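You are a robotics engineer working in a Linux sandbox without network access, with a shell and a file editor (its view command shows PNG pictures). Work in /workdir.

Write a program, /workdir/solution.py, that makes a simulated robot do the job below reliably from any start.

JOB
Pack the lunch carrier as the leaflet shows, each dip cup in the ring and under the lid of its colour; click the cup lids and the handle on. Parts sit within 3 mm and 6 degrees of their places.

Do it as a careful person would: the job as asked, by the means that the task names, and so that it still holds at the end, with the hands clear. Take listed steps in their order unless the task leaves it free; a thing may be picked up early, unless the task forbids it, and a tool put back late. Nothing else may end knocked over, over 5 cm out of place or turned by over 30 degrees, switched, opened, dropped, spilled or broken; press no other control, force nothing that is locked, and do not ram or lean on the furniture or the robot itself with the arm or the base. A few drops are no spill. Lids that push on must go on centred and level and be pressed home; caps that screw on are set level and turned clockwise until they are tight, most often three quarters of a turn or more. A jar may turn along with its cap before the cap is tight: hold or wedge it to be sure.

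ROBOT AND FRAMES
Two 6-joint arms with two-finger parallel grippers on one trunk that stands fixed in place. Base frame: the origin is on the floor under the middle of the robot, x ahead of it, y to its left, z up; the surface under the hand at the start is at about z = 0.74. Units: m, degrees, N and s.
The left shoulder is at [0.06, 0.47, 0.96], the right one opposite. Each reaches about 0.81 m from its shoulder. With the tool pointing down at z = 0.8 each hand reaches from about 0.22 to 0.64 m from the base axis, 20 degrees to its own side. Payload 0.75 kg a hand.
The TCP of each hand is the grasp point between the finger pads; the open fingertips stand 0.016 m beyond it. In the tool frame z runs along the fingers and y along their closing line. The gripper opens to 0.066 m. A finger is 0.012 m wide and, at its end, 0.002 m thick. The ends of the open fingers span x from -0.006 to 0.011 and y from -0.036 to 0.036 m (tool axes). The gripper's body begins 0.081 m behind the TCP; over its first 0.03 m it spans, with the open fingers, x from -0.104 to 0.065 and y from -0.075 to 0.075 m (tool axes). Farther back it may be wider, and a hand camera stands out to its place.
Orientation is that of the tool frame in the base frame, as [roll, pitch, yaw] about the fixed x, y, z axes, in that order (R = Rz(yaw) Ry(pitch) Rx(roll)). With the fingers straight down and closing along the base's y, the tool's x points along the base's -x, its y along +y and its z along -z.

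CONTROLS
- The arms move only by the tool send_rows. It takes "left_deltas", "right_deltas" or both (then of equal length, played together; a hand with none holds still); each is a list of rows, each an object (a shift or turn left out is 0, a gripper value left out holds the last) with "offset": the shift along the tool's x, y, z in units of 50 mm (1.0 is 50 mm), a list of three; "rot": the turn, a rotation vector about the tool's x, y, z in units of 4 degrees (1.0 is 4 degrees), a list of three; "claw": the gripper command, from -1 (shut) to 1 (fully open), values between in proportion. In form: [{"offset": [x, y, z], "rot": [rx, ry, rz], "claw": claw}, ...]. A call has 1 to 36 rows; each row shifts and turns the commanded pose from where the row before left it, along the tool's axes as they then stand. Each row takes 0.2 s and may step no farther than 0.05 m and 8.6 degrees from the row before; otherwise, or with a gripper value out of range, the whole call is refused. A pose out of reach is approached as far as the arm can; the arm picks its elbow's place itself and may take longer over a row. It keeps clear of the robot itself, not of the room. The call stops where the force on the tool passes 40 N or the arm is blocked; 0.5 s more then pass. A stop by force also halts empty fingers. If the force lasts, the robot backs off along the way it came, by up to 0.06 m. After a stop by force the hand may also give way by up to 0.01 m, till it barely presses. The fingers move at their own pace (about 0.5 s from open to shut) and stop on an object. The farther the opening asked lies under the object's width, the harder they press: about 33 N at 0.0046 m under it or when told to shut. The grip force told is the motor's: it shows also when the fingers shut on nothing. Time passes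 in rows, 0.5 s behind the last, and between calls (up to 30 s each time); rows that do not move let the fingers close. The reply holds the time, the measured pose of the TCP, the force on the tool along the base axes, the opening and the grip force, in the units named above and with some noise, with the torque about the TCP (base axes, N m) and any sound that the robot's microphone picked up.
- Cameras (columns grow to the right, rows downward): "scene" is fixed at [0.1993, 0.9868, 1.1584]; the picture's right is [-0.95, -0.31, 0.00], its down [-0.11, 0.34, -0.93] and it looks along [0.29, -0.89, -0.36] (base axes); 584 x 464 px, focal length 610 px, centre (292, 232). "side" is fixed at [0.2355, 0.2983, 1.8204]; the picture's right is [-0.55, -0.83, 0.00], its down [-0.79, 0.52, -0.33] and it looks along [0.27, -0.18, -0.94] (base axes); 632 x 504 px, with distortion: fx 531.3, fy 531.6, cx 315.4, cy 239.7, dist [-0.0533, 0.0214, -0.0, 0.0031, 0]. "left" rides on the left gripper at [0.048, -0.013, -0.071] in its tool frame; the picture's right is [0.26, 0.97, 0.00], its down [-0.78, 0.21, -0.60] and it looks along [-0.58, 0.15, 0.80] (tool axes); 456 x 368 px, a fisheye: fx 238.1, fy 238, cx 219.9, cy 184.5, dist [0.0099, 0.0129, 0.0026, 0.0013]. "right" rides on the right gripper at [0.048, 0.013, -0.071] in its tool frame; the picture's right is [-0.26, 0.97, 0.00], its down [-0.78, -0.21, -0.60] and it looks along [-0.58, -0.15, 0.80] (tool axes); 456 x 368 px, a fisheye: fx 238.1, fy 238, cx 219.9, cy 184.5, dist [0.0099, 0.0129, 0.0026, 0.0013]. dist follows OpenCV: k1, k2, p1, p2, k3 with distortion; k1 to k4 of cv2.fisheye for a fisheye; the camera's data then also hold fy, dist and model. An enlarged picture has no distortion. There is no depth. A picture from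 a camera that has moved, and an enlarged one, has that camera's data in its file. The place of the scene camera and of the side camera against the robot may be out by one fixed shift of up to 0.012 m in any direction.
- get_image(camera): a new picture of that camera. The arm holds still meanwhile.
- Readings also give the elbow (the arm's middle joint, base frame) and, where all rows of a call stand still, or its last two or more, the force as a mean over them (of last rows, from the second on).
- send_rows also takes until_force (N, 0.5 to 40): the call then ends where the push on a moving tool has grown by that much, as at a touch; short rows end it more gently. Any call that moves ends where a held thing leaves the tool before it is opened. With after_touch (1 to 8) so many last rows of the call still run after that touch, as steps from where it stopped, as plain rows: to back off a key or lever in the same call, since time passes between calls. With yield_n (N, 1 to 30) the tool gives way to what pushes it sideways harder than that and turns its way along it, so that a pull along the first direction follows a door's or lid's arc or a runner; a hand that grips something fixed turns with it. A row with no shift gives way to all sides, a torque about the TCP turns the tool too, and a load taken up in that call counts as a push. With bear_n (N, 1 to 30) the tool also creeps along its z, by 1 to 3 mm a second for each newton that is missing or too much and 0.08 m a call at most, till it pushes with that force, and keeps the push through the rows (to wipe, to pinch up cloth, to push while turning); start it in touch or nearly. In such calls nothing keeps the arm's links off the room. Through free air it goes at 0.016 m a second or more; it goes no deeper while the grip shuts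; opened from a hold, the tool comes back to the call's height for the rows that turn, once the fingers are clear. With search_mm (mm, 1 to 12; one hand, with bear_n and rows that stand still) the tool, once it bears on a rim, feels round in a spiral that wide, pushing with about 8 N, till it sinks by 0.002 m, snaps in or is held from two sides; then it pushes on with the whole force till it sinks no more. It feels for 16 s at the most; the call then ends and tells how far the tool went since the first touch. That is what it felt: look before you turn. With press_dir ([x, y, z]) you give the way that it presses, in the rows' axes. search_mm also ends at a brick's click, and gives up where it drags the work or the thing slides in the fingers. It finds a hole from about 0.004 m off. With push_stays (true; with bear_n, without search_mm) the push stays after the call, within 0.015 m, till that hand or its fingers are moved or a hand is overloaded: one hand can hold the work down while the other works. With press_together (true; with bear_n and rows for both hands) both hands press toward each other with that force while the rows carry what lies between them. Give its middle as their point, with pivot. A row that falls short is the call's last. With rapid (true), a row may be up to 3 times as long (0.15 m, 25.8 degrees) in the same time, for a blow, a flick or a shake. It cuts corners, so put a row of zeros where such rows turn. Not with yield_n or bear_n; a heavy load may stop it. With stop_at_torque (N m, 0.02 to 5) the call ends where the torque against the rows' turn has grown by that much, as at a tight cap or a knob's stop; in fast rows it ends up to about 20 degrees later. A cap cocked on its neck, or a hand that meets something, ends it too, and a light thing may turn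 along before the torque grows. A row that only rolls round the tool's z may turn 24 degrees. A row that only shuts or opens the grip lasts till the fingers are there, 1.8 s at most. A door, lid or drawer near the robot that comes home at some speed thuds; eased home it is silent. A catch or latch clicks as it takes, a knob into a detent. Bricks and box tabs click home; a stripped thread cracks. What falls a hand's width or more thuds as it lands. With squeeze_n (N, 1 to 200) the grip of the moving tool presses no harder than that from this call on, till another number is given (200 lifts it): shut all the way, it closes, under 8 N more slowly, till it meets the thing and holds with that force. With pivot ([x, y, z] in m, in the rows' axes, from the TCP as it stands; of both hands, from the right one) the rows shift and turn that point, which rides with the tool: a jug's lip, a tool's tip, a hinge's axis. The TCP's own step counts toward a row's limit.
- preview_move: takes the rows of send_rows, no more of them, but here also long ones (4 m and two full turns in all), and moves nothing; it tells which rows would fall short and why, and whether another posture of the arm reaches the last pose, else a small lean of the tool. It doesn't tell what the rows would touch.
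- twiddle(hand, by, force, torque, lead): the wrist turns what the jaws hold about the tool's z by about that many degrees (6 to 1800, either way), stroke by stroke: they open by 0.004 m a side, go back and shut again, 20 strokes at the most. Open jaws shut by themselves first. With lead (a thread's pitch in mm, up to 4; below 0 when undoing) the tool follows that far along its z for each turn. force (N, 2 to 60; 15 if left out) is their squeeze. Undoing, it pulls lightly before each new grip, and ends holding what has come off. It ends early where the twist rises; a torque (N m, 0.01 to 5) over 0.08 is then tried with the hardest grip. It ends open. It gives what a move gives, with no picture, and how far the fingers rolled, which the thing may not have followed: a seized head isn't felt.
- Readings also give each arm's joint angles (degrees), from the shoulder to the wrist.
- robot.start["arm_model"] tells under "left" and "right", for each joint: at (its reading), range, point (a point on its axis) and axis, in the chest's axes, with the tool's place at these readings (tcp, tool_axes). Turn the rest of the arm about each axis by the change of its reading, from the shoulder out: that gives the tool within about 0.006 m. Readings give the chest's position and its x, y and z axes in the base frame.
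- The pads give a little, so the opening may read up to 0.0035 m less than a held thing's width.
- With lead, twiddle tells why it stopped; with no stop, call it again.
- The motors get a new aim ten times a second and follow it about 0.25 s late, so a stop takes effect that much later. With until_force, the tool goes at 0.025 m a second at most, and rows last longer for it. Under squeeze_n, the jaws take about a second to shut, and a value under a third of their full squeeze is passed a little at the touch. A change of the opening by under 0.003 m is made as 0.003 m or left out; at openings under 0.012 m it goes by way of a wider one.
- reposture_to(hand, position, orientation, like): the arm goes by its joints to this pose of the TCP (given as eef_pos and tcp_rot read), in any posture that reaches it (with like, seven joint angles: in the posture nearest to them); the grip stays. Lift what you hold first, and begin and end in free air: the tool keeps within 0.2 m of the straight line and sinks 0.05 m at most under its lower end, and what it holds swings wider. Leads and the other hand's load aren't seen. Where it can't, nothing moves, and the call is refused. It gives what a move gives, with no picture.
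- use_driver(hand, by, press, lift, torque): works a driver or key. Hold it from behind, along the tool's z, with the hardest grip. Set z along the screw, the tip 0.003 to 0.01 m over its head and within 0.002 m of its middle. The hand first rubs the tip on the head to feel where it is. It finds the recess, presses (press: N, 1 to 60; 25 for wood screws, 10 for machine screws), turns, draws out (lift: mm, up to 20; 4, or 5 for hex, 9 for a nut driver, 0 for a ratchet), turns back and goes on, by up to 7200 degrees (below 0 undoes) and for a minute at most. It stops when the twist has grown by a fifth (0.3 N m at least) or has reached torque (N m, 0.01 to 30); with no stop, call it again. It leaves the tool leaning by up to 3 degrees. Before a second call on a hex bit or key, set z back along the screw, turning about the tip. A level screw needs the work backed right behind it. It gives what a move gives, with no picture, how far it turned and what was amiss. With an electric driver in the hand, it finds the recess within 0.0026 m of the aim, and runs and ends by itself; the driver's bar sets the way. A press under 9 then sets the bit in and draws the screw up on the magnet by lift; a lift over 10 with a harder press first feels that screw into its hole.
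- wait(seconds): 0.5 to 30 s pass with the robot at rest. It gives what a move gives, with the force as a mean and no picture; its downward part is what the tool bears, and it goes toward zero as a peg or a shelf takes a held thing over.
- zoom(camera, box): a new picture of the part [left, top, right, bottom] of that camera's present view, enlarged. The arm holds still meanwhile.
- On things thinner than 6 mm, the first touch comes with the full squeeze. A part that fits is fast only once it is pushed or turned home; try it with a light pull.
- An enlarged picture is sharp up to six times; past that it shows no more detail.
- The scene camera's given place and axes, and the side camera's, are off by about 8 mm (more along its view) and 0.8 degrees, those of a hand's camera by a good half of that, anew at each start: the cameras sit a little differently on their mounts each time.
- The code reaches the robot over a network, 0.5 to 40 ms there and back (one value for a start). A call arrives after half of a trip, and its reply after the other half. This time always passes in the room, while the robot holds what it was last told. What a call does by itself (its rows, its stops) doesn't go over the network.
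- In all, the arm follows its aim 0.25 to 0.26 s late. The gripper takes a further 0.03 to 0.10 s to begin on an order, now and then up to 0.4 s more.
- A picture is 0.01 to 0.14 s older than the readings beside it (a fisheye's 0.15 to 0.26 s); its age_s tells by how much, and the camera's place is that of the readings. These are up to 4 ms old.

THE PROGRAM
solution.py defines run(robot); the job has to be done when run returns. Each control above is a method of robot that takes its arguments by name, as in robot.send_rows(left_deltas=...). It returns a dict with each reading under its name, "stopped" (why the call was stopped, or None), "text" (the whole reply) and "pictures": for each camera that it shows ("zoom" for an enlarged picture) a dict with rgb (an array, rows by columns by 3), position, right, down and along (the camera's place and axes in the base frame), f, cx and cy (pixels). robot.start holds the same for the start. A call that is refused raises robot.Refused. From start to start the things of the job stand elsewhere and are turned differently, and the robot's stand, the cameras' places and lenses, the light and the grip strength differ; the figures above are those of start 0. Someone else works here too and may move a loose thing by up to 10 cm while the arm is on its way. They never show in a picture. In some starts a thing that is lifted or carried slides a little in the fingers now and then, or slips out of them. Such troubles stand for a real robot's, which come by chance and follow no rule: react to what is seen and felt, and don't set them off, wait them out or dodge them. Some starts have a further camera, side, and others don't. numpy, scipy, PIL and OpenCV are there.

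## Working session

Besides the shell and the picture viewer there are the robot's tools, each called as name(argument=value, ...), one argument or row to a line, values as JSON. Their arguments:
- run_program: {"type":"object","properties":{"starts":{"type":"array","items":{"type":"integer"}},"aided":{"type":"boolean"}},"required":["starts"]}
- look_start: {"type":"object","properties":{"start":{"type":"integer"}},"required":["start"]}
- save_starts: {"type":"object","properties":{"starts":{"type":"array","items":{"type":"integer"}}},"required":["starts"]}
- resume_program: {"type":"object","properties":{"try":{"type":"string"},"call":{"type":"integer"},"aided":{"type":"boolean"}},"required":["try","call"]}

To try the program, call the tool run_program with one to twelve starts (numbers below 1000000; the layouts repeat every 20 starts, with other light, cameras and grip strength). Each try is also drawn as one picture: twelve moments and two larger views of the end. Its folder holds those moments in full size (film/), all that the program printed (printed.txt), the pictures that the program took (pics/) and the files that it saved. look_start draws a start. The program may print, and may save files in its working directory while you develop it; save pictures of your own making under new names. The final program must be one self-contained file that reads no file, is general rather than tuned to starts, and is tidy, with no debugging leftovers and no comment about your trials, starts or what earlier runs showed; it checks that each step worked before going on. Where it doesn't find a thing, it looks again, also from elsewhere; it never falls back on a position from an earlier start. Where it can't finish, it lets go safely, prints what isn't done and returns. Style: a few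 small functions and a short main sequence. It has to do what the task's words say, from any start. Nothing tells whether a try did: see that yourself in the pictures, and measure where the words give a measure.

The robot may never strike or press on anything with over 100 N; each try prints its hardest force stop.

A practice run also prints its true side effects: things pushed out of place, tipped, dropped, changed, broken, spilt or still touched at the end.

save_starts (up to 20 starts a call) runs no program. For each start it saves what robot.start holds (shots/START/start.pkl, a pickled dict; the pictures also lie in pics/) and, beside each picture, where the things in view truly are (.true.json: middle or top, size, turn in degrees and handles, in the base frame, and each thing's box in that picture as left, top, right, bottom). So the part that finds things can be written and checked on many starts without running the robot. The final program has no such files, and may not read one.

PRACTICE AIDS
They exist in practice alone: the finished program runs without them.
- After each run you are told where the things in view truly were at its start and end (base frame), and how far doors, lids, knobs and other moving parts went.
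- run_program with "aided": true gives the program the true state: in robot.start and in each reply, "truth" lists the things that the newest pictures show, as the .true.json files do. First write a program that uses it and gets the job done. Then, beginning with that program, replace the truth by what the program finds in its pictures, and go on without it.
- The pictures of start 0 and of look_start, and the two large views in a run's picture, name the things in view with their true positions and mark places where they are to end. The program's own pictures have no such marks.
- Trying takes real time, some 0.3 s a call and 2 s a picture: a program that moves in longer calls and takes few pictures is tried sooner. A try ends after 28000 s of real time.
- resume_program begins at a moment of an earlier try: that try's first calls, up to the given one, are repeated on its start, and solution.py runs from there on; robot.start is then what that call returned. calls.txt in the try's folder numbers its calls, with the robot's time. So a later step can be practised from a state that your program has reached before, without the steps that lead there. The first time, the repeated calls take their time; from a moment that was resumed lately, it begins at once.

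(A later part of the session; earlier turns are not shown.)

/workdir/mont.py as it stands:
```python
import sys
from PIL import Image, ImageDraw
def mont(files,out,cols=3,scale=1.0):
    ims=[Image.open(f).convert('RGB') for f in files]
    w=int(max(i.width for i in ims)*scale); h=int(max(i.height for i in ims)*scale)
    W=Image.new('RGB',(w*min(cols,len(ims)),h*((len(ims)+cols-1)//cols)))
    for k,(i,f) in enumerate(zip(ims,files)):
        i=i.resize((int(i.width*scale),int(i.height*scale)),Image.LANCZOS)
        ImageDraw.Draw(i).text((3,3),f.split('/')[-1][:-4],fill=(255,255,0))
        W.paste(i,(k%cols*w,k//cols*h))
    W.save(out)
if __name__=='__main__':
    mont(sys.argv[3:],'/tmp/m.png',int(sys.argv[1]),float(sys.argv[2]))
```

View /tmp/m.png

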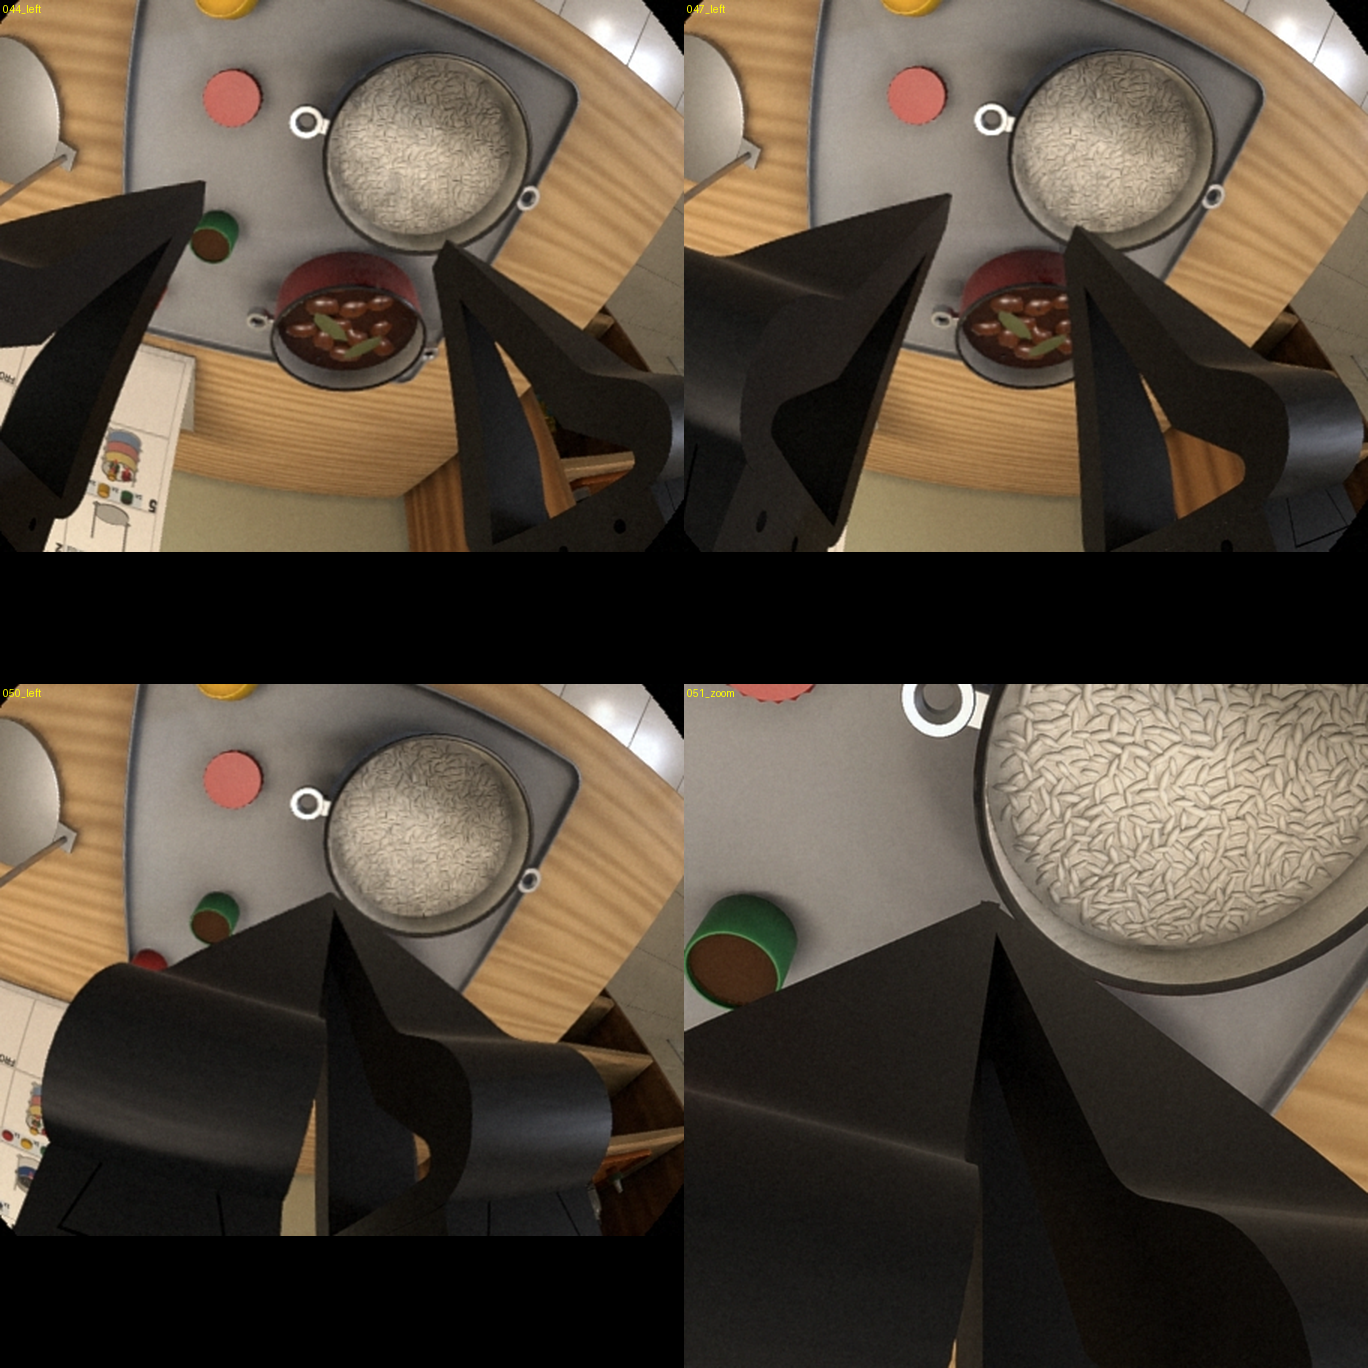

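```bash
mkdir -p /workdir/dev; cd /workdir/dev; cat > base0.py <<'E'
import numpy as np, cv2, pickle, time
from scipy.spatial.transform import Rotation as Rot

def pose(p=(0,0,0), R=None):
    T=np.eye(4); T[:3,3]=p
    if R is not None: T[:3,:3]=R
    return T
def rotv(v): return cv2.Rodrigues(np.asarray(v,float))[0]
def vrot(R): return Rot.from_matrix(R[:3,:3]).as_rotvec()
def rz(d): return rotv([0,0,np.radians(d)])
def ry(d): return rotv([0,np.radians(d),0])
def rx(d): return rotv([np.radians(d),0,0])
inv=np.linalg.inv
DOWN=np.diag([-1.,1,-1])
J=[0,1,3,4,5,6]
class Arm:
    def __init__(s,robot,side,log=None):
        s.robot,s.side=robot,side
        r=robot.start
        m=r.get('arm_model',None)
        m=m[side]
        s.q0=np.radians(m['at'])[J]; s.pts=np.array(m['point'])[J]+[0,0,0.96]; s.ax=np.array(m['axis'])[J]
        s.ax/=np.linalg.norm(s.ax,axis=1)[:,None]
        s.T0=pose(np.array(m['tcp'])+[0,0,0.96],Rot.from_matrix(np.array(m['tool_axes']).T).as_matrix())
        s.read(r); s.cmd=s.T.copy(); s.log=log if log is not None else []
    def read(s,r):
        s.r=r; k=s.side
        s.T=pose(r[k+'_eef_pos'],Rot.from_euler('xyz',r[k+'_tcp_rot'],degrees=True).as_matrix())
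        s.q=np.radians(r[k+'_joint angles'])[J]; s.gap=r[k+'_finger_gap']; s.F=np.array(r[k+'_wrist_force'])
    def fk(s,q,jac=False):
        T=np.eye(4); cols=[]
        for a,p,d in zip(s.ax,s.pts,q-s.q0):
            cols.append((T[:3,:3]@a,T[:3,:3]@p+T[:3,3]))
            R=rotv(a*d); T=T@pose(p-R@p,R)
        T=T@s.T0
        if jac: return T,np.array([np.r_[np.cross(a,T[:3,3]-p),a] for a,p in cols]).T
        return T
    def ik(s,T,q=None):
        q=(s.q if q is None else q).copy()
        for _ in range(40):
            A,Jm=s.fk(q,True); e=np.r_[T[:3,3]-A[:3,3],vrot(T[:3,:3]@A[:3,:3].T)]
            if np.abs(e).max()<1e-6: break
            d=np.linalg.solve(Jm.T@Jm+1e-6*np.eye(6),Jm.T@e); q+=d*min(1,0.4/np.abs(d).max())
        return q
    def send(s,rows,**kw):
        r=s.robot.send_rows(**{s.side+'_deltas':rows},**kw); s.read(r)
        s.log.append(dict(side=s.side,cmd=s.cmd.copy(),T=s.T.copy(),q=s.q.copy(),F=s.F,stopped=r['stopped'],t=r['t'],gap=s.gap))
        if r['stopped']: print('STOP',r['stopped'])
        return r
    def go(s,T,step=0.04,turn=8,hold=0,**kw):
        d=T[:3,3]-s.cmd[:3,3]; w=vrot(s.cmd[:3,:3].T@T[:3,:3])
        n=int(max(1,np.ceil(np.linalg.norm(d)/step),np.ceil(np.degrees(np.linalg.norm(w))/turn)))
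        rows=[]; R=s.cmd[:3,:3]
        for i in range(n):
            rows.append({'offset':(R.T@d/n/0.05).tolist(),'rot':(np.degrees(w)/n/4).tolist()}); R=R@rotv(w/n)
        rows+=[{'offset':[0,0,0]}]*hold
        s.cmd=T.copy()
        for i in range(0,len(rows),36): r=s.send(rows[i:i+36],**kw)
        return r
    def grip(s,gap,**kw):
        return s.send([{'claw':float(np.clip(gap/0.033-1,-1,1))}],**kw)
def truth(r): return {t['name']:t for t in r.get('truth',[])}
E
cat > build.sh <<'E'
#!/bin/bash
cd /workdir/dev; cat "$@" > ../solution.py
E
chmod +x build.sh
cat > e1.py <<'E'
def run(robot):
    log=[]; L=Arm(robot,'left',log); R=Arm(robot,'right',log); pics=[]
    tr=truth(robot.start)
    def snap(a,tag,box=None,cam=None):
        r=robot.get_image(camera=cam or a.side) if box is None else robot.zoom(camera=cam or a.side,box=box)
        p=list(r['pictures'].values())[0]
        pics.append(dict(tag=tag,pic=p,T=a.T.copy(),q=a.q.copy(),gap=a.gap,side=a.side,truth=truth(r)))
    b=np.array(tr['blue rice tin']['centre']); rd=np.array(tr['red adobo tin']['centre'])
    rng=np.random.default_rng(0)
    for yaw in (0,45,90,135,90,0,-45,-90,0):
        for z,dx in ((0.93,0),(1.0,0.02)):
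            Rz=rz(yaw)
            p=np.array([b[0]+0.02,b[1]-0.03,z])+Rz@[0.03+dx,0,0]
            L.go(pose(p,Rz@DOWN),hold=2); snap(L,f'yaw{yaw}z{z}')
    L.go(pose([b[0]+0.0,b[1]-0.05,0.95],DOWN),hold=2)
    for g in (0.066,0.045,0.025,0.0):
        L.grip(g); L.go(L.cmd,hold=1); snap(L,f'fing{g}',box=[80,80,370,300])
    base=L.cmd.copy(); qb=L.ik(base)
    for j in range(6):
        for d in (1,2,1.5,1,0.5,0,-0.5,-1,-2,-1,0):
            q=qb.copy(); q[j]+=np.radians(d)
            L.go(L.fk(q))
    pickle.dump(dict(log=log,pics=pics,model=robot.start['arm_model']),open('data.pkl','wb'))
E
./build.sh base0.py e1.py
```

```text
(no output)
```

run_program(
  starts=[0,1,7],
  aided=true,
)

```text
start 0: the program ran to its end; ended at 93 s after 115 calls; force stops 0; side effects: none; picture: runs/005_start0/film.png
truly, at the start (base frame, m): carrier frame middle [0.491, 0.145, 0.824], turned -113.0 degrees; blue rice tin middle [0.45, 0.48, 0.769], turned -90.0 degrees; red adobo tin middle [0.61, 0.48, 0.769], turned -90.0 degrees; yellow dip tin middle [0.433, -0.064, 0.769], turned 90.0 degrees; red dip cup middle [0.631, 0.297, 0.757], turned 140.0 degrees; yellow dip cup middle [0.386, 0.337, 0.757], turned 89.0 degrees; green dip cup middle [0.558, 0.357, 0.757], turned 140.0 degrees; carrier lid middle [0.595, -0.09, 0.759], turned 1.0 degrees; red cup lid middle [0.453, 0.353, 0.749], turned 71.0 degrees; yellow cup lid middle [0.6, -0.322, 0.745], turned 6.0 degrees; green cup lid middle [0.673, -0.237, 0.749], turned -16.0 degrees; carrier handle middle [0.475, -0.24, 0.775], turned 0.0 degrees; carrier lid tray middle [0.53, -0.14, 0.748], turned -90.0 degrees; rice and adobo tray middle [0.53, 0.43, 0.746], turned -90.0 degrees
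truly, at the end (base frame, m): carrier frame middle [0.491, 0.145, 0.824], turned -113.0 degrees; blue rice tin middle [0.45, 0.48, 0.769], turned -90.0 degrees; red adobo tin middle [0.61, 0.48, 0.769], turned -90.0 degrees; yellow dip tin middle [0.433, -0.064, 0.769], turned 90.0 degrees; red dip cup middle [0.631, 0.297, 0.757], turned 140.0 degrees; yellow dip cup middle [0.386, 0.337, 0.757], turned 89.0 degrees; green dip cup middle [0.558, 0.357, 0.757], turned 140.0 degrees; carrier lid middle [0.595, -0.09, 0.759], turned 1.0 degrees; red cup lid middle [0.453, 0.353, 0.749], turned 71.0 degrees; yellow cup lid middle [0.6, -0.322, 0.745], turned 6.0 degrees; green cup lid middle [0.673, -0.237, 0.749], turned -16.0 degrees; carrier handle middle [0.475, -0.24, 0.775], turned 0.0 degrees; rice and adobo tray middle [0.53, 0.43, 0.746], turned -90.0 degrees; carrier lid tray middle [0.53, -0.14, 0.748], turned -90.0 degrees

start 1: the program ran to its end; ended at 92 s after 115 calls; force stops 0; side effects: none; picture: runs/005_start1/film.png
truly, at the start (base frame, m): carrier frame middle [0.486, 0.112, 0.824], turned -5.0 degrees; blue rice tin middle [0.35, 0.43, 0.769], turned -90.0 degrees; red adobo tin middle [0.51, 0.43, 0.769], turned -90.0 degrees; yellow dip tin middle [0.333, -0.108, 0.769], turned -84.0 degrees; red dip cup middle [0.572, 0.309, 0.757], turned 117.0 degrees; yellow dip cup middle [0.322, 0.306, 0.757], turned -108.0 degrees; green dip cup middle [0.465, 0.285, 0.757], turned -90.0 degrees; carrier lid middle [0.508, -0.125, 0.759], turned 83.0 degrees; red cup lid middle [0.397, 0.285, 0.749], turned -90.0 degrees; yellow cup lid middle [0.426, -0.373, 0.745], turned -71.0 degrees; green cup lid middle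 [0.543, -0.248, 0.749], turned -170.0 degrees; carrier handle middle [0.339, -0.294, 0.755], turned 118.0 degrees; carrier lid tray middle [0.43, -0.19, 0.748], turned -90.0 degrees; rice and adobo tray middle [0.43, 0.38, 0.746], turned -90.0 degrees
truly, at the end (base frame, m): carrier frame middle [0.486, 0.112, 0.824], turned -5.0 degrees; blue rice tin middle [0.35, 0.43, 0.769], turned -90.0 degrees; red adobo tin middle [0.51, 0.43, 0.769], turned -90.0 degrees; yellow dip tin middle [0.333, -0.108, 0.769], turned -84.0 degrees; red dip cup middle [0.572, 0.309, 0.757], turned 117.0 degrees; yellow dip cup middle [0.322, 0.306, 0.757], turned -108.0 degrees; green dip cup middle [0.465, 0.285, 0.757], turned -90.0 degrees; carrier lid middle [0.508, -0.125, 0.759], turned 83.0 degrees; red cup lid middle [0.397, 0.285, 0.749], turned -90.0 degrees; yellow cup lid middle [0.426, -0.373, 0.745], turned -71.0 degrees; green cup lid middle [0.543, -0.248, 0.749], turned -170.0 degrees; carrier handle middle [0.339, -0.294, 0.755], turned 118.0 degrees; rice and adobo tray middle [0.43, 0.38, 0.746], turned -90.0 degrees; carrier lid tray middle [0.43, -0.19, 0.748], turned -90.0 degrees

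start 7: the program ran to its end; ended at 94 s after 115 calls; force stops 0; side effects: none; picture: runs/005_start7/film.png
truly, at the start (base frame, m): carrier frame middle [0.471, 0.096, 0.824], turned -12.0 degrees; blue rice tin middle [0.4, 0.43, 0.769], turned -90.0 degrees; red adobo tin middle [0.56, 0.43, 0.769], turned -90.0 degrees; yellow dip tin middle [0.4, -0.145, 0.769], turned -90.0 degrees; red dip cup middle [0.592, 0.303, 0.757], turned -17.0 degrees; yellow dip cup middle [0.368, 0.305, 0.757], turned -58.0 degrees; green dip cup middle [0.515, 0.285, 0.757], turned -90.0 degrees; carrier lid middle [0.56, -0.14, 0.759], turned -90.0 degrees; red cup lid middle [0.454, 0.265, 0.749], turned -78.0 degrees; yellow cup lid middle [0.545, -0.243, 0.749], turned 176.0 degrees; green cup lid middle [0.605, -0.265, 0.749], turned -90.0 degrees; carrier handle middle [0.365, -0.289, 0.755], turned -6.0 degrees; carrier lid tray middle [0.48, -0.19, 0.748], turned -90.0 degrees; rice and adobo tray middle [0.48, 0.38, 0.746], turned -90.0 degrees
truly, at the end (base frame, m): carrier frame middle [0.471, 0.096, 0.824], turned -12.0 degrees; blue rice tin middle [0.4, 0.43, 0.769], turned -90.0 degrees; red adobo tin middle [0.56, 0.43, 0.769], turned -90.0 degrees; yellow dip tin middle [0.4, -0.145, 0.769], turned -90.0 degrees; red dip cup middle [0.592, 0.303, 0.757], turned -17.0 degrees; yellow dip cup middle [0.368, 0.305, 0.757], turned -58.0 degrees; green dip cup middle [0.515, 0.285, 0.757], turned -90.0 degrees; carrier lid middle [0.56, -0.14, 0.759], turned -90.0 degrees; red cup lid middle [0.454, 0.265, 0.749], turned -78.0 degrees; yellow cup lid middle [0.545, -0.243, 0.749], turned 176.0 degrees; green cup lid middle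 [0.605, -0.265, 0.749], turned -90.0 degrees; carrier handle middle [0.365, -0.289, 0.755], turned -6.0 degrees; rice and adobo tray middle [0.48, 0.38, 0.746], turned -90.0 degrees; carrier lid tray middle [0.48, -0.19, 0.748], turned -90.0 degrees; lunch carrier leaflet middle [0.767, 0.172, 0.873], turned -91.0 degrees
```

```bash
cd /workdir; ls runs; ls runs/*start7
```

```text
002_start0
004_start0
005_start0
005_start1
005_start7
calls.txt
data.pkl
film
film.png
pics
printed.txt
solution.py
```

```bash
cd /workdir; cat > /tmp/a.py <<'E'
import sys; sys.path.insert(0,'dev')
from base0 import *
np.set_printoptions(precision=2,suppress=True,linewidth=200)
for s in (0,7):
    D=pickle.load(open(f'runs/005_start{s}/data.pkl','rb'))
    class Rb: start=pickle.load(open(f'shots/{s}/start.pkl','rb'))
    A=Arm(Rb,'left')
    prev=None
    for i,l in enumerate(D['log']):
        F=A.fk(l['q']); qc=A.ik(l['cmd'],l['q']); qm=A.ik(l['T'],l['q'])
        if s==0 or i<18: print(i,'fk',(F[:3,3]-l['T'][:3,3])*1e3,'cmd',np.degrees(qc).round(1),'lag',np.degrees(qc-qm),'err',(l['T'][:3,3]-l['cmd'][:3,3])*1e3)
E
python3 /tmp/a.py; python3 mont.py 5 0.8 runs/005_start0/pics/0[0-4]*left.png
```

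```text
0 fk [ 0.02 -0.35  0.39] cmd [ 2.6 19.3 88.8  0.  71.9  2.6] lag [-0.18  0.4  -0.88 -0.55  0.11 -0.01] err [-4.1 -3.  -1.3]
1 fk [-0.16  0.29 -0.5 ] cmd [ 2.5 20.6 73.3  0.  86.2  2.4] lag [-0.15  0.51 -0.98 -0.6   0.59 -0.11] err [-2.2 -3.2 -1. ]
2 fk [0.23 0.54 0.19] cmd [-0.2 17.6 91.4  0.  71.  44.8] lag [ 0.1  -1.64  0.38 -0.95 -0.23  0.82] err [  0.19  -2.41 -10.5 ]
3 fk [-0.12 -0.42 -0.17] cmd [-2.  17.5 77.9  0.  84.6 43. ] lag [ 0.19 -1.52 -0.9  -0.91  0.26  0.31] err [ -1.86  -1.76 -16.4 ]
4 fk [-0.18  0.19 -0.6 ] cmd [-1.4 13.9 97.   0.1 69.1 88.5] lag [ 0.09 -1.65  0.37 -0.7  -0.24  0.66] err [  0.2  -1.6 -10. ]
5 fk [-0.1   0.06  0.29] cmd [-4.2 10.7 87.7  0.  81.6 85.8] lag [-0.09 -1.86 -0.15 -0.66  0.05  0.23] err [  0.8  -2.9 -14.1]
6 fk [-0.35  0.64 -0.31] cmd [ -0.2  10.2 102.4   0.   67.4 134.8] lag [ 0.14 -1.43  0.73 -0.68 -0.37  0.7 ] err [ 1.91 -1.21 -6.2 ]
7 fk [-0.03 -0.21 -0.33] cmd [ -2.3   3.9  96.7   0.   79.3 132.6] lag [-0.12 -1.58 -0.03 -0.65 -0.11  0.2 ] err [  0.56  -2.96 -10.5 ]
8 fk [-0.17 -0.01  0.23] cmd [-1.4 13.9 97.   0.1 69.1 88.5] lag [ 0.    0.14  0.27 -0.76 -0.02 -0.03] err [ 1.5 -2.4  2.3]
9 fk [ 0.01 -0.45  0.02] cmd [-4.2 10.7 87.7  0.  81.6 85.8] lag [-0.26 -1.93 -0.24 -0.69  0.42 -0.13] err [  1.8  -4.1 -15.1]
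10 fk [-0.29 -0.35 -0.46] cmd [ 2.6 19.3 88.8  0.  71.9  2.6] lag [ 0.16  0.27 -0.02 -0.84 -0.31 -0.08] err [-1.1 -1.5  2. ]
11 fk [ 0.14 -0.21 -0.36] cmd [ 2.5 20.6 73.3  0.  86.2  2.4] lag [ 0.11  0.41 -0.4  -0.81 -0.17  0.07] err [-2.5 -1.8  1.2]
12 fk [-0.02 -0.36  0.09] cmd [  5.5  18.   90.9  -0.   71.2 -39.6] lag [ 0.13 -1.42  0.11 -0.68 -0.11 -0.15] err [ -0.81  -1.19 -10.2 ]
13 fk [ 0.06  0.52 -0.35] cmd [  7.1  18.2  76.9  -0.   84.9 -38. ] lag [ 0.15 -0.92 -1.61 -0.59  0.68  0.1 ] err [ -3.76  -0.44 -15.5 ]
14 fk [-0.16  0.18 -0.5 ] cmd [  7.   14.4  96.2  -0.   69.3 -83.1] lag [ 0.03 -1.44  0.3  -0.41 -0.33 -0.02] err [-0.5 -1.1 -8.9]
15 fk [-0.16 -0.   -0.11] cmd [  9.7  11.7  86.4  -0.   82.  -80.3] lag [ 0.13 -1.42 -0.82 -0.5   0.5   0.22] err [ -1.1  -0.6 -14.5]
16 fk [-0.32  0.05  0.23] cmd [ 2.6 19.3 88.8  0.  71.9  2.6] lag [-0.11  0.51  0.14 -0.5  -0.13  0.35] err [ 0.4 -2.5  4.6]
17 fk [0.17 0.17 0.26] cmd [ 2.5 20.6 73.3  0.  86.2  2.4] lag [-0.04  0.69 -0.79 -0.5   0.12  0.3 ] err [-3.2 -1.9  1.4]
18 fk [-0.02 -0.01  0.27] cmd [ 5.8  9.5 99.3  0.  71.3  5.8] lag [ 0.48 -1.17  0.16 -0.55 -0.35  0.76] err [-0.5  1.5 -7.2]
19 fk [ 0.33 -0.04  0.37] cmd [ 5.8  9.5 99.3  0.  71.3  5.8] lag [ 0.48 -1.18  0.15 -0.55 -0.33  0.76] err [-0.5  1.5 -7.3]
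20 fk [-0.1   0.1  -0.12] cmd [ 5.8  9.5 99.3  0.  71.3  5.8] lag [ 0.46 -1.16  0.13 -0.55 -0.32  0.74] err [-0.6  1.4 -7.3]
21 fk [ 0.12 -0.16 -0.12] cmd [ 5.8  9.5 99.3  0.  71.3  5.8] lag [ 0.45 -1.12  0.07 -0.55 -0.21  0.72] err [-0.5  1.3 -7.3]
22 fk [-0.2  -0.01 -0.61] cmd [ 5.8  9.5 99.3  0.  71.3  5.8] lag [ 0.43 -1.09  0.02 -0.55 -0.19  0.7 ] err [-0.7  1.2 -7.3]
23 fk [0.07 0.06 0.17] cmd [ 5.8  9.5 99.3  0.  71.3  5.8] lag [ 0.41 -1.05 -0.05 -0.54 -0.06  0.68] err [-0.6  1.1 -7.4]
24 fk [0.27 0.06 0.17] cmd [ 5.8  9.5 99.3  0.  71.3  5.8] lag [ 0.41 -1.01 -0.1  -0.54 -0.05  0.68] err [-0.8  1.1 -7.4]
25 fk [-0.    0.18 -0.33] cmd [ 5.8  9.5 99.3  0.  71.3  5.8] lag [ 0.4  -1.03 -0.07 -0.54 -0.05  0.67] err [-0.7  1.  -7.4]
26 fk [ 0.23 -0.4  -0.23] cmd [ 5.8  9.5 99.3  0.  71.3  5.8] lag [ 0.43 -0.98 -0.16 -0.64 -0.    0.73] err [-1.   0.9 -7.5]
27 fk [-0.19 -0.29 -0.04] cmd [ 6.8  9.5 99.3  0.  71.3  5.8] lag [ 0.51 -0.97 -0.18 -0.63  0.1   0.72] err [-0.64  1.5  -7.5 ]
28 fk [ 0.5  -0.01 -0.04] cmd [ 7.8  9.5 99.3  0.  71.3  5.8] lag [ 0.46 -0.92 -0.25 -0.63  0.12  0.76] err [-0.97  1.19 -7.5 ]
29 fk [ 0.65  0.34 -0.04] cmd [ 7.3  9.5 99.3  0.  71.3  5.8] lag [ 0.01 -0.89 -0.29 -0.74  0.14  0.75] err [-1.52 -2.2  -7.5 ]
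30 fk [ 0.01 -0.18 -0.14] cmd [ 6.8  9.5 99.3  0.  71.3  5.8] lag [-0.21 -0.94 -0.2  -0.43  0.07  0.23] err [-1.34 -2.7  -7.4 ]
31 fk [-0.13 -0.36 -0.43] cmd [ 6.3  9.5 99.3  0.  71.3  5.8] lag [ 0.02 -0.87 -0.24 -0.64  0.06  0.43] err [-1.44 -1.8  -7.1 ]
32 fk [-0.06  0.36 -0.14] cmd [ 5.8  9.5 99.3  0.  71.3  5.8] lag [-0.09 -0.95 -0.18 -0.63  0.19  0.52] err [-0.8 -2.6 -7.4]
33 fk [-0.46 -0.33 -0.32] cmd [ 5.3  9.5 99.3  0.  71.3  5.8] lag [-0.02 -0.93 -0.17 -0.74  0.06  0.62] err [-1.13 -2.5  -7.2 ]
34 fk [-0.07  0.09  0.16] cmd [ 4.8  9.5 99.3  0.  71.3  5.8] lag [-0.09 -0.93 -0.14 -0.65 -0.08  0.52] err [-1.44 -2.61 -7.  ]
35 fk [0.39 0.14 0.14] cmd [ 3.8  9.5 99.3  0.  71.3  5.8] lag [-0.06 -0.84 -0.25 -0.73  0.16  0.58] err [-1.16 -2.74 -7.  ]
36 fk [ 0.16  0.15 -0.14] cmd [ 4.8  9.5 99.3  0.  71.3  5.8] lag [ 0.21 -0.81 -0.25 -0.66 -0.09  0.12] err [-1.84 -0.61 -6.7 ]
37 fk [-0.01  0.25 -0.04] cmd [ 5.8  9.5 99.3  0.  71.3  5.8] lag [ 0.34 -0.84 -0.22 -0.76 -0.07  0.19] err [-1.6  0.  -6.8]
38 fk [-0.04 -0.06 -0.24] cmd [ 5.8 10.5 99.3  0.  71.3  5.8] lag [ 0.28  0.17 -0.2  -0.74 -0.01  0.42] err [-1.07 -0.42  0.24]
39 fk [ 0.23 -0.33 -0.45] cmd [ 5.8 11.5 99.3  0.  71.3  5.8] lag [ 0.19  0.73 -0.24 -0.69 -0.04  0.41] err [-1.22 -0.86  3.88]
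40 fk [ 0.23 -0.23 -0.35] cmd [ 5.8 11.  99.3  0.  71.3  5.8] lag [ 0.18  0.23 -0.25 -0.69 -0.02  0.4 ] err [-1.41 -0.94  0.36]
41 fk [ 0.29 -0.38 -0.36] cmd [ 5.8 10.5 99.3  0.  71.3  5.8] lag [ 0.1  -0.27 -0.26 -0.59 -0.03  0.29] err [-1.67 -1.12 -3.06]
42 fk [ 0.24 -0.31 -0.37] cmd [ 5.8 10.  99.3  0.  71.3  5.8] lag [ 0.08 -0.78 -0.24 -0.58  0.07  0.27] err [-1.4  -1.21 -6.48]
43 fk [ 0.14 -0.31 -0.47] cmd [ 5.8  9.5 99.3  0.  71.3  5.8] lag [ 0.08 -1.29 -0.21 -0.58  0.04  0.27] err [-1.4 -1.2 -9.8]
44 fk [-0.16 -0.32 -0.32] cmd [ 5.8  9.  99.3  0.  71.3  5.8] lag [ 0.08 -1.55 -0.15 -0.55  0.04  0.25] err [ -1.07  -1.19 -11.32]
45 fk [ 0.02 -0.12  0.09] cmd [ 5.8  8.5 99.3  0.  71.3  5.8] lag [ 0.17 -1.49 -0.17 -0.81  0.04  0.43] err [ -1.11  -1.39 -11.04]
46 fk [0.03 0.09 0.21] cmd [ 5.8  7.5 99.3  0.  71.3  5.8] lag [ 0.13 -1.44 -0.26 -0.69  0.17  0.46] err [ -0.91  -1.29 -11.19]
47 fk [ 0.07 -0.08 -0.19] cmd [ 5.8  8.5 99.3  0.  71.3  5.8] lag [ 0.16 -0.42 -0.22 -0.59  0.09  0.45] err [-0.91 -0.79 -3.94]
48 fk [-0.07  0.09 -0.29] cmd [ 5.8  9.5 99.3  0.  71.3  5.8] lag [ 0.14  0.57 -0.18 -0.69  0.08  0.46] err [-0.7 -1.3  3. ]
49 fk [ 0.05  0.07 -0.08] cmd [  5.8   9.5 100.3   0.   71.3   5.8] lag [ 0.11  0.58  0.36 -0.74  0.13  0.45] err [ 2.28 -1.93  5.71]
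50 fk [ 0.05  0.   -0.05] cmd [  5.8   9.5 101.3   0.   71.3   5.8] lag [ 0.18  0.57  0.07 -0.66  0.11  0.49] err [ 0.85 -1.07  4.13]
51 fk [ 0.09  0.18 -0.22] cmd [  5.8   9.5 100.8   0.   71.3   5.8] lag [ 0.16  0.55 -0.51 -0.77  0.22  0.41] err [-1.89 -1.3   1.24]
52 fk [-0.09  0.04 -0.15] cmd [  5.8   9.5 100.3   0.   71.3   5.8] lag [ 0.12  0.46 -0.69 -0.76  0.1   0.37] err [-3.32 -1.33 -0.29]
53 fk [-0.04  0.04 -0.09] cmd [ 5.8  9.5 99.8  0.  71.3  5.8] lag [ 0.05  0.36 -0.71 -0.71  0.11  0.38] err [-3.42 -1.66 -1.03]
54 fk [-0.29  0.06 -0.14] cmd [ 5.8  9.5 99.3  0.  71.3  5.8] lag [ 0.02  0.31 -0.53 -0.55  0.07  0.3 ] err [-2.6 -1.4 -0.5]
55 fk [-0.42  0.43 -0.06] cmd [ 5.8  9.5 98.8  0.  71.3  5.8] lag [ 0.    0.28 -0.7  -0.51  0.07  0.27] err [-3.46 -1.34 -1.59]
56 fk [-0.11  0.16  0.04] cmd [ 5.8  9.5 98.3  0.  71.3  5.8] lag [ 0.01  0.34 -0.71 -0.66  0.13  0.33] err [-3.3  -1.78 -1.2 ]
57 fk [-0.07  0.4   0.28] cmd [ 5.8  9.5 97.3  0.  71.3  5.8] lag [-0.01  0.33 -1.05 -0.69  0.19  0.32] err [-4.81 -1.86 -3.  ]
58 fk [-0.34  0.23  0.08] cmd [ 5.8  9.5 98.3  0.  71.3  5.8] lag [ 0.02  0.29  0.05 -0.59  0.12  0.41] err [ 0.5  -1.88  2.3 ]
59 fk [0.57 0.35 0.25] cmd [ 5.8  9.5 99.3  0.  71.3  5.8] lag [ 0.02  0.38  0.19 -0.66  0.19  0.34] err [ 1.5 -2.2  3.6]
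60 fk [0.17 0.1  0.39] cmd [ 5.8  9.5 99.3  1.  71.3  5.8] lag [-0.    0.29  0.09 -0.43  0.16  0.16] err [ 0.93 -1.51  2.47]
61 fk [-0.17  0.25  0.08] cmd [ 5.8  9.5 99.3  2.  71.3  5.8] lag [-0.09  0.3   0.04 -0.28  0.19  0.14] err [ 0.74 -1.63  2.29]
62 fk [-0.04  0.28  0.16] cmd [ 5.8  9.5 99.3  1.5 71.3  5.8] lag [-0.1   0.31  0.01 -0.67  0.2   0.2 ] err [ 0.48 -2.97  2.24]
63 fk [-0.12  0.11 -0.23] cmd [ 5.8  9.5 99.3  1.  71.3  5.8] lag [-0.08  0.28 -0.   -1.07  0.23  0.29] err [ 0.43 -4.11  1.97]
64 fk [-0.09  0.21 -0.5 ] cmd [ 5.8  9.5 99.3  0.5 71.3  5.8] lag [-0.11  0.32 -0.01 -0.94  0.13  0.15] err [ 0.07 -3.86  2.19]
65 fk [ 0.1   0.06 -0.15] cmd [ 5.8  9.5 99.3  0.  71.3  5.8] lag [-0.06  0.29 -0.03 -0.6   0.11  0.03] err [ 0.  -2.4  1.8]
66 fk [ 0.27  0.32 -0.05] cmd [ 5.8  9.5 99.3 -0.5 71.3  5.8] lag [-0.05  0.3  -0.07 -0.99  0.12  0.41] err [-0.27 -3.64  1.69]
67 fk [ 0.04  0.45 -0.05] cmd [ 5.8  9.5 99.3 -1.  71.3  5.8] lag [-0.09  0.27 -0.03 -0.64  0.13  0.19] err [ 0.05 -2.78  1.67]
68 fk [ 0.22  0.17 -0.02] cmd [ 5.8  9.5 99.3 -2.  71.3  5.8] lag [-0.07  0.26 -0.02 -0.8   0.06  0.24] err [-0.21 -3.17  1.59]
69 fk [0.11 0.1  0.15] cmd [ 5.8  9.5 99.3 -1.  71.3  5.8] lag [-0.1   0.26 -0.05 -0.33  0.13 -0.12] err [ 0.05 -1.78  1.47]
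70 fk [ 0.2  -0.15  0.16] cmd [ 5.8  9.5 99.3  0.  71.3  5.8] lag [-0.12  0.23 -0.02 -0.71  0.06  0.21] err [-0.2 -3.2  1.5]
71 fk [ 0.23 -0.4   0.06] cmd [ 5.8  9.5 99.3  0.  72.3  5.8] lag [-0.11  0.25 -0.03 -0.77  0.55  0.23] err [ 1.47 -3.46  1.57]
72 fk [ 0.23 -0.52  0.01] cmd [ 5.8  9.5 99.3  0.  73.3  5.8] lag [-0.09  0.24 -0.   -0.57  0.31  0.28] err [ 0.84 -2.61  1.58]
73 fk [-0.27 -0.53 -0.39] cmd [ 5.8  9.5 99.3  0.  72.8  5.8] lag [-0.08  0.24 -0.03 -0.67 -0.06  0.32] err [-0.6  -2.73  1.53]
74 fk [-0.33 -0.64 -0.21] cmd [ 5.8  9.5 99.3  0.  72.3  5.8] lag [-0.08  0.22 -0.04 -0.64 -0.23  0.31] err [-1.23 -2.56  1.37]
75 fk [-0.07 -0.45 -0.04] cmd [ 5.8  9.5 99.3  0.  71.8  5.8] lag [-0.1   0.26 -0.11 -0.57  0.01  0.28] err [-0.77 -2.48  1.19]
76 fk [-0.17 -0.32  0.15] cmd [ 5.8  9.5 99.3  0.  71.3  5.8] lag [-0.13  0.22 -0.11 -0.55 -0.27  0.25] err [-1.7 -2.5  1. ]
77 fk [-0.21 -0.34 -0.04] cmd [ 5.8  9.5 99.3  0.  70.8  5.8] lag [-0.11  0.22 -0.07 -0.47 -0.11  0.25] err [-0.93 -2.22  1.19]
78 fk [-0.02 -0.41  0.37] cmd [ 5.8  9.5 99.3  0.  70.3  5.8] lag [-0.11  0.24 -0.17 -0.45 -0.32  0.24] err [-2.17 -2.04  0.77]
79 fk [ 0.   -0.49 -0.19] cmd [ 5.8  9.5 99.3  0.  69.3  5.8] lag [-0.11  0.19 -0.13 -0.63  0.11  0.31] err [-0.54 -2.79  0.68]
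80 fk [ 0.15 -0.43 -0.34] cmd [ 5.8  9.5 99.3  0.  70.3  5.8] lag [-0.11  0.22 -0.14 -0.56  0.68  0.29] err [ 1.43 -2.74  0.87]
81 fk [ 0.28  0.12 -0.21] cmd [ 5.8  9.5 99.3  0.  71.3  5.8] lag [-0.08  0.22 -0.17 -0.67  0.61  0.34] err [ 1.  -2.9  0.7]
82 fk [ 0.15  0.34 -0.13] cmd [ 5.8  9.5 99.3  0.  71.3  6.8] lag [-0.11  0.19 -0.14 -0.48  0.41  0.34] err [ 0.5 -2.4  0.6]
83 fk [ 0.02  0.32 -0.12] cmd [ 5.8  9.5 99.3  0.  71.3  7.8] lag [-0.06  0.18 -0.13 -0.68  0.44  0.77] err [ 0.6 -2.7  0.6]
84 fk [ 0.09 -0.01 -0.02] cmd [ 5.8  9.5 99.3  0.  71.3  7.3] lag [-0.06  0.19 -0.17 -0.68  0.46  0.17] err [ 0.5 -2.7  0.5]
85 fk [-0.36  0.2  -0.52] cmd [ 5.8  9.5 99.3  0.  71.3  6.8] lag [-0.08  0.19 -0.16 -0.47  0.43 -0.13] err [ 0.5 -2.2  0.5]
86 fk [-0.33  0.04 -0.42] cmd [ 5.8  9.5 99.3  0.  71.3  6.3] lag [-0.05  0.14 -0.11 -0.7   0.35 -0.12] err [ 0.4 -2.7  0.4]
87 fk [-0.32  0.21 -0.32] cmd [ 5.8  9.5 99.3  0.  71.3  5.8] lag [-0.07  0.19 -0.2  -0.71  0.29 -0.14] err [-0.3 -2.8  0.3]
88 fk [-0.33  0.11 -0.22] cmd [ 5.8  9.5 99.3  0.  71.3  5.3] lag [-0.05  0.18 -0.21 -0.72  0.3  -0.02] err [-0.3 -2.7  0.2]
89 fk [-0.19  0.33 -0.22] cmd [ 5.8  9.5 99.3  0.  71.3  4.8] lag [-0.09  0.19 -0.22 -0.61  0.28  0.01] err [-0.4 -2.6  0.2]
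90 fk [0.25 0.12 0.28] cmd [ 5.8  9.5 99.3  0.  71.3  3.8] lag [-0.06  0.18 -0.22 -0.83  0.29  0.01] err [-0.4 -3.1  0.2]
91 fk [ 0.12 -0.32  0.27] cmd [ 5.8  9.5 99.3  0.  71.3  4.8] lag [ 0.    0.16 -0.19 -0.61  0.27  0.6 ] err [-0.2 -2.   0.2]
92 fk [ 0.06 -0.17  0.28] cmd [ 5.8  9.5 99.3  0.  71.3  5.8] lag [-0.01  0.1  -0.1  -0.83  0.17  0.96] err [-0.2 -2.8  0.2]
0 fk [-0.23  0.1   0.12] cmd [ 10.2  11.5 100.5   0.   68.1  10.1] lag [-0.45  0.85 -0.57 -0.75  0.36 -0.17] err [-2.4 -5.2  3.1]
1 fk [-0.25  0.03 -0.04] cmd [ 9.7 11.7 86.4  0.  82.   9.6] lag [-0.13  0.62 -0.75 -0.75  0.56 -0.02] err [-2.2 -3.2  0.6]
2 fk [ 0.06 -0.15 -0.16] cmd [  7.3   9.4 103.4   0.   67.2  52.2] lag [-0.02 -1.65  0.21 -0.81 -0.03  0.81] err [ -0.31  -2.71 -10.1 ]
3 fk [ 0.03 -0.06  0.25] cmd [ 5.   8.  91.3  0.  80.6 49.9] lag [ 0.16 -1.36 -0.8  -0.87  0.39  0.53] err [ -1.56  -1.76 -13.5 ]
4 fk [0.24 0.17 0.17] cmd [  6.3   5.6 108.6   0.1  65.8  96.3] lag [ 0.3  -1.54  0.21 -1.15 -0.18  1.2 ] err [-0.5 -1.7 -8.7]
5 fk [ 0.45  0.26 -0.2 ] cmd [  3.2   1.3 100.    0.1  78.7  93.1] lag [ 0.5  -1.55 -0.53 -1.1   0.32  0.76] err [ -0.4  -0.6 -12.4]
6 fk [0.45 0.25 0.08] cmd [  8.2   2.1 113.1   0.   64.8 143.1] lag [ 0.48 -0.3  -0.03 -1.13  0.18  1.07] err [ 0.21 -0.71 -1.9 ]
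7 fk [ 0.28 -0.2   0.03] cmd [  6.1  -5.  107.3   0.   77.6 141. ] lag [ 0.53 -1.04 -0.9  -0.88  0.47  0.63] err [ -1.94   0.24 -10.5 ]
8 fk [ 0.06  0.08 -0.59] cmd [  6.3   5.6 108.6   0.1  65.8  96.3] lag [ 0.22  0.55 -0.25 -0.96 -0.01  0.61] err [-1.3 -1.5  2.3]
9 fk [ 0.12  0.09 -0.04] cmd [  3.2   1.3 100.    0.1  78.7  93.1] lag [ 0.23 -1.25 -0.96 -1.    0.65  0.46] err [ -1.5  -1.9 -12.7]
10 fk [0.23 0.09 0.24] cmd [ 10.2  11.5 100.5   0.   68.1  10.1] lag [ 0.25  0.56 -0.51 -0.89 -0.1   0.18] err [-3.  -0.6  1.4]
11 fk [-0.15  0.35 -0.06] cmd [ 9.7 11.7 86.4  0.  82.   9.6] lag [ 0.08  0.85 -1.09 -0.96  0.61  0.12] err [-3.5 -2.2  0.5]
12 fk [-0.37  0.03 -0.19] cmd [ 13.5  10.8 101.5  -0.   67.7 -31.6] lag [ 0.17 -0.25  0.19 -0.81 -0.05  0.28] err [ 0.39 -1.59 -0.8 ]
13 fk [-0.15 -0.19  0.49] cmd [ 14.9  10.4  88.2  -0.   81.5 -30.1] lag [ 0.3  -0.56 -0.88 -0.89  0.57  0.44] err [-1.66 -0.54 -8.5 ]
14 fk [-0.06  0.14  0.13] cmd [ 15.5   7.6 105.9  -0.   66.5 -74.5] lag [ 0.15 -1.56  0.27 -0.89 -0.14  0.42] err [-0.4 -1.8 -8.9]
15 fk [-0.02  0.46  0.03] cmd [ 18.5   4.8  95.6  -0.   79.6 -71.6] lag [ 0.32 -1.26 -0.53 -0.79  0.04  0.77] err [ -1.6  -0.1 -11. ]
16 fk [-0.17 -0.03 -0.32] cmd [ 10.2  11.5 100.5   0.   68.1  10.1] lag [ 0.07  0.56  0.07 -0.86  0.02  0.59] err [ 0.3 -2.4  4.2]
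17 fk [ 0.12  0.36 -0.05] cmd [ 9.7 11.7 86.4  0.  82.   9.6] lag [-0.14  0.48 -0.64 -0.85  0.6   0.19] err [-1.6 -3.7  0.2]
```

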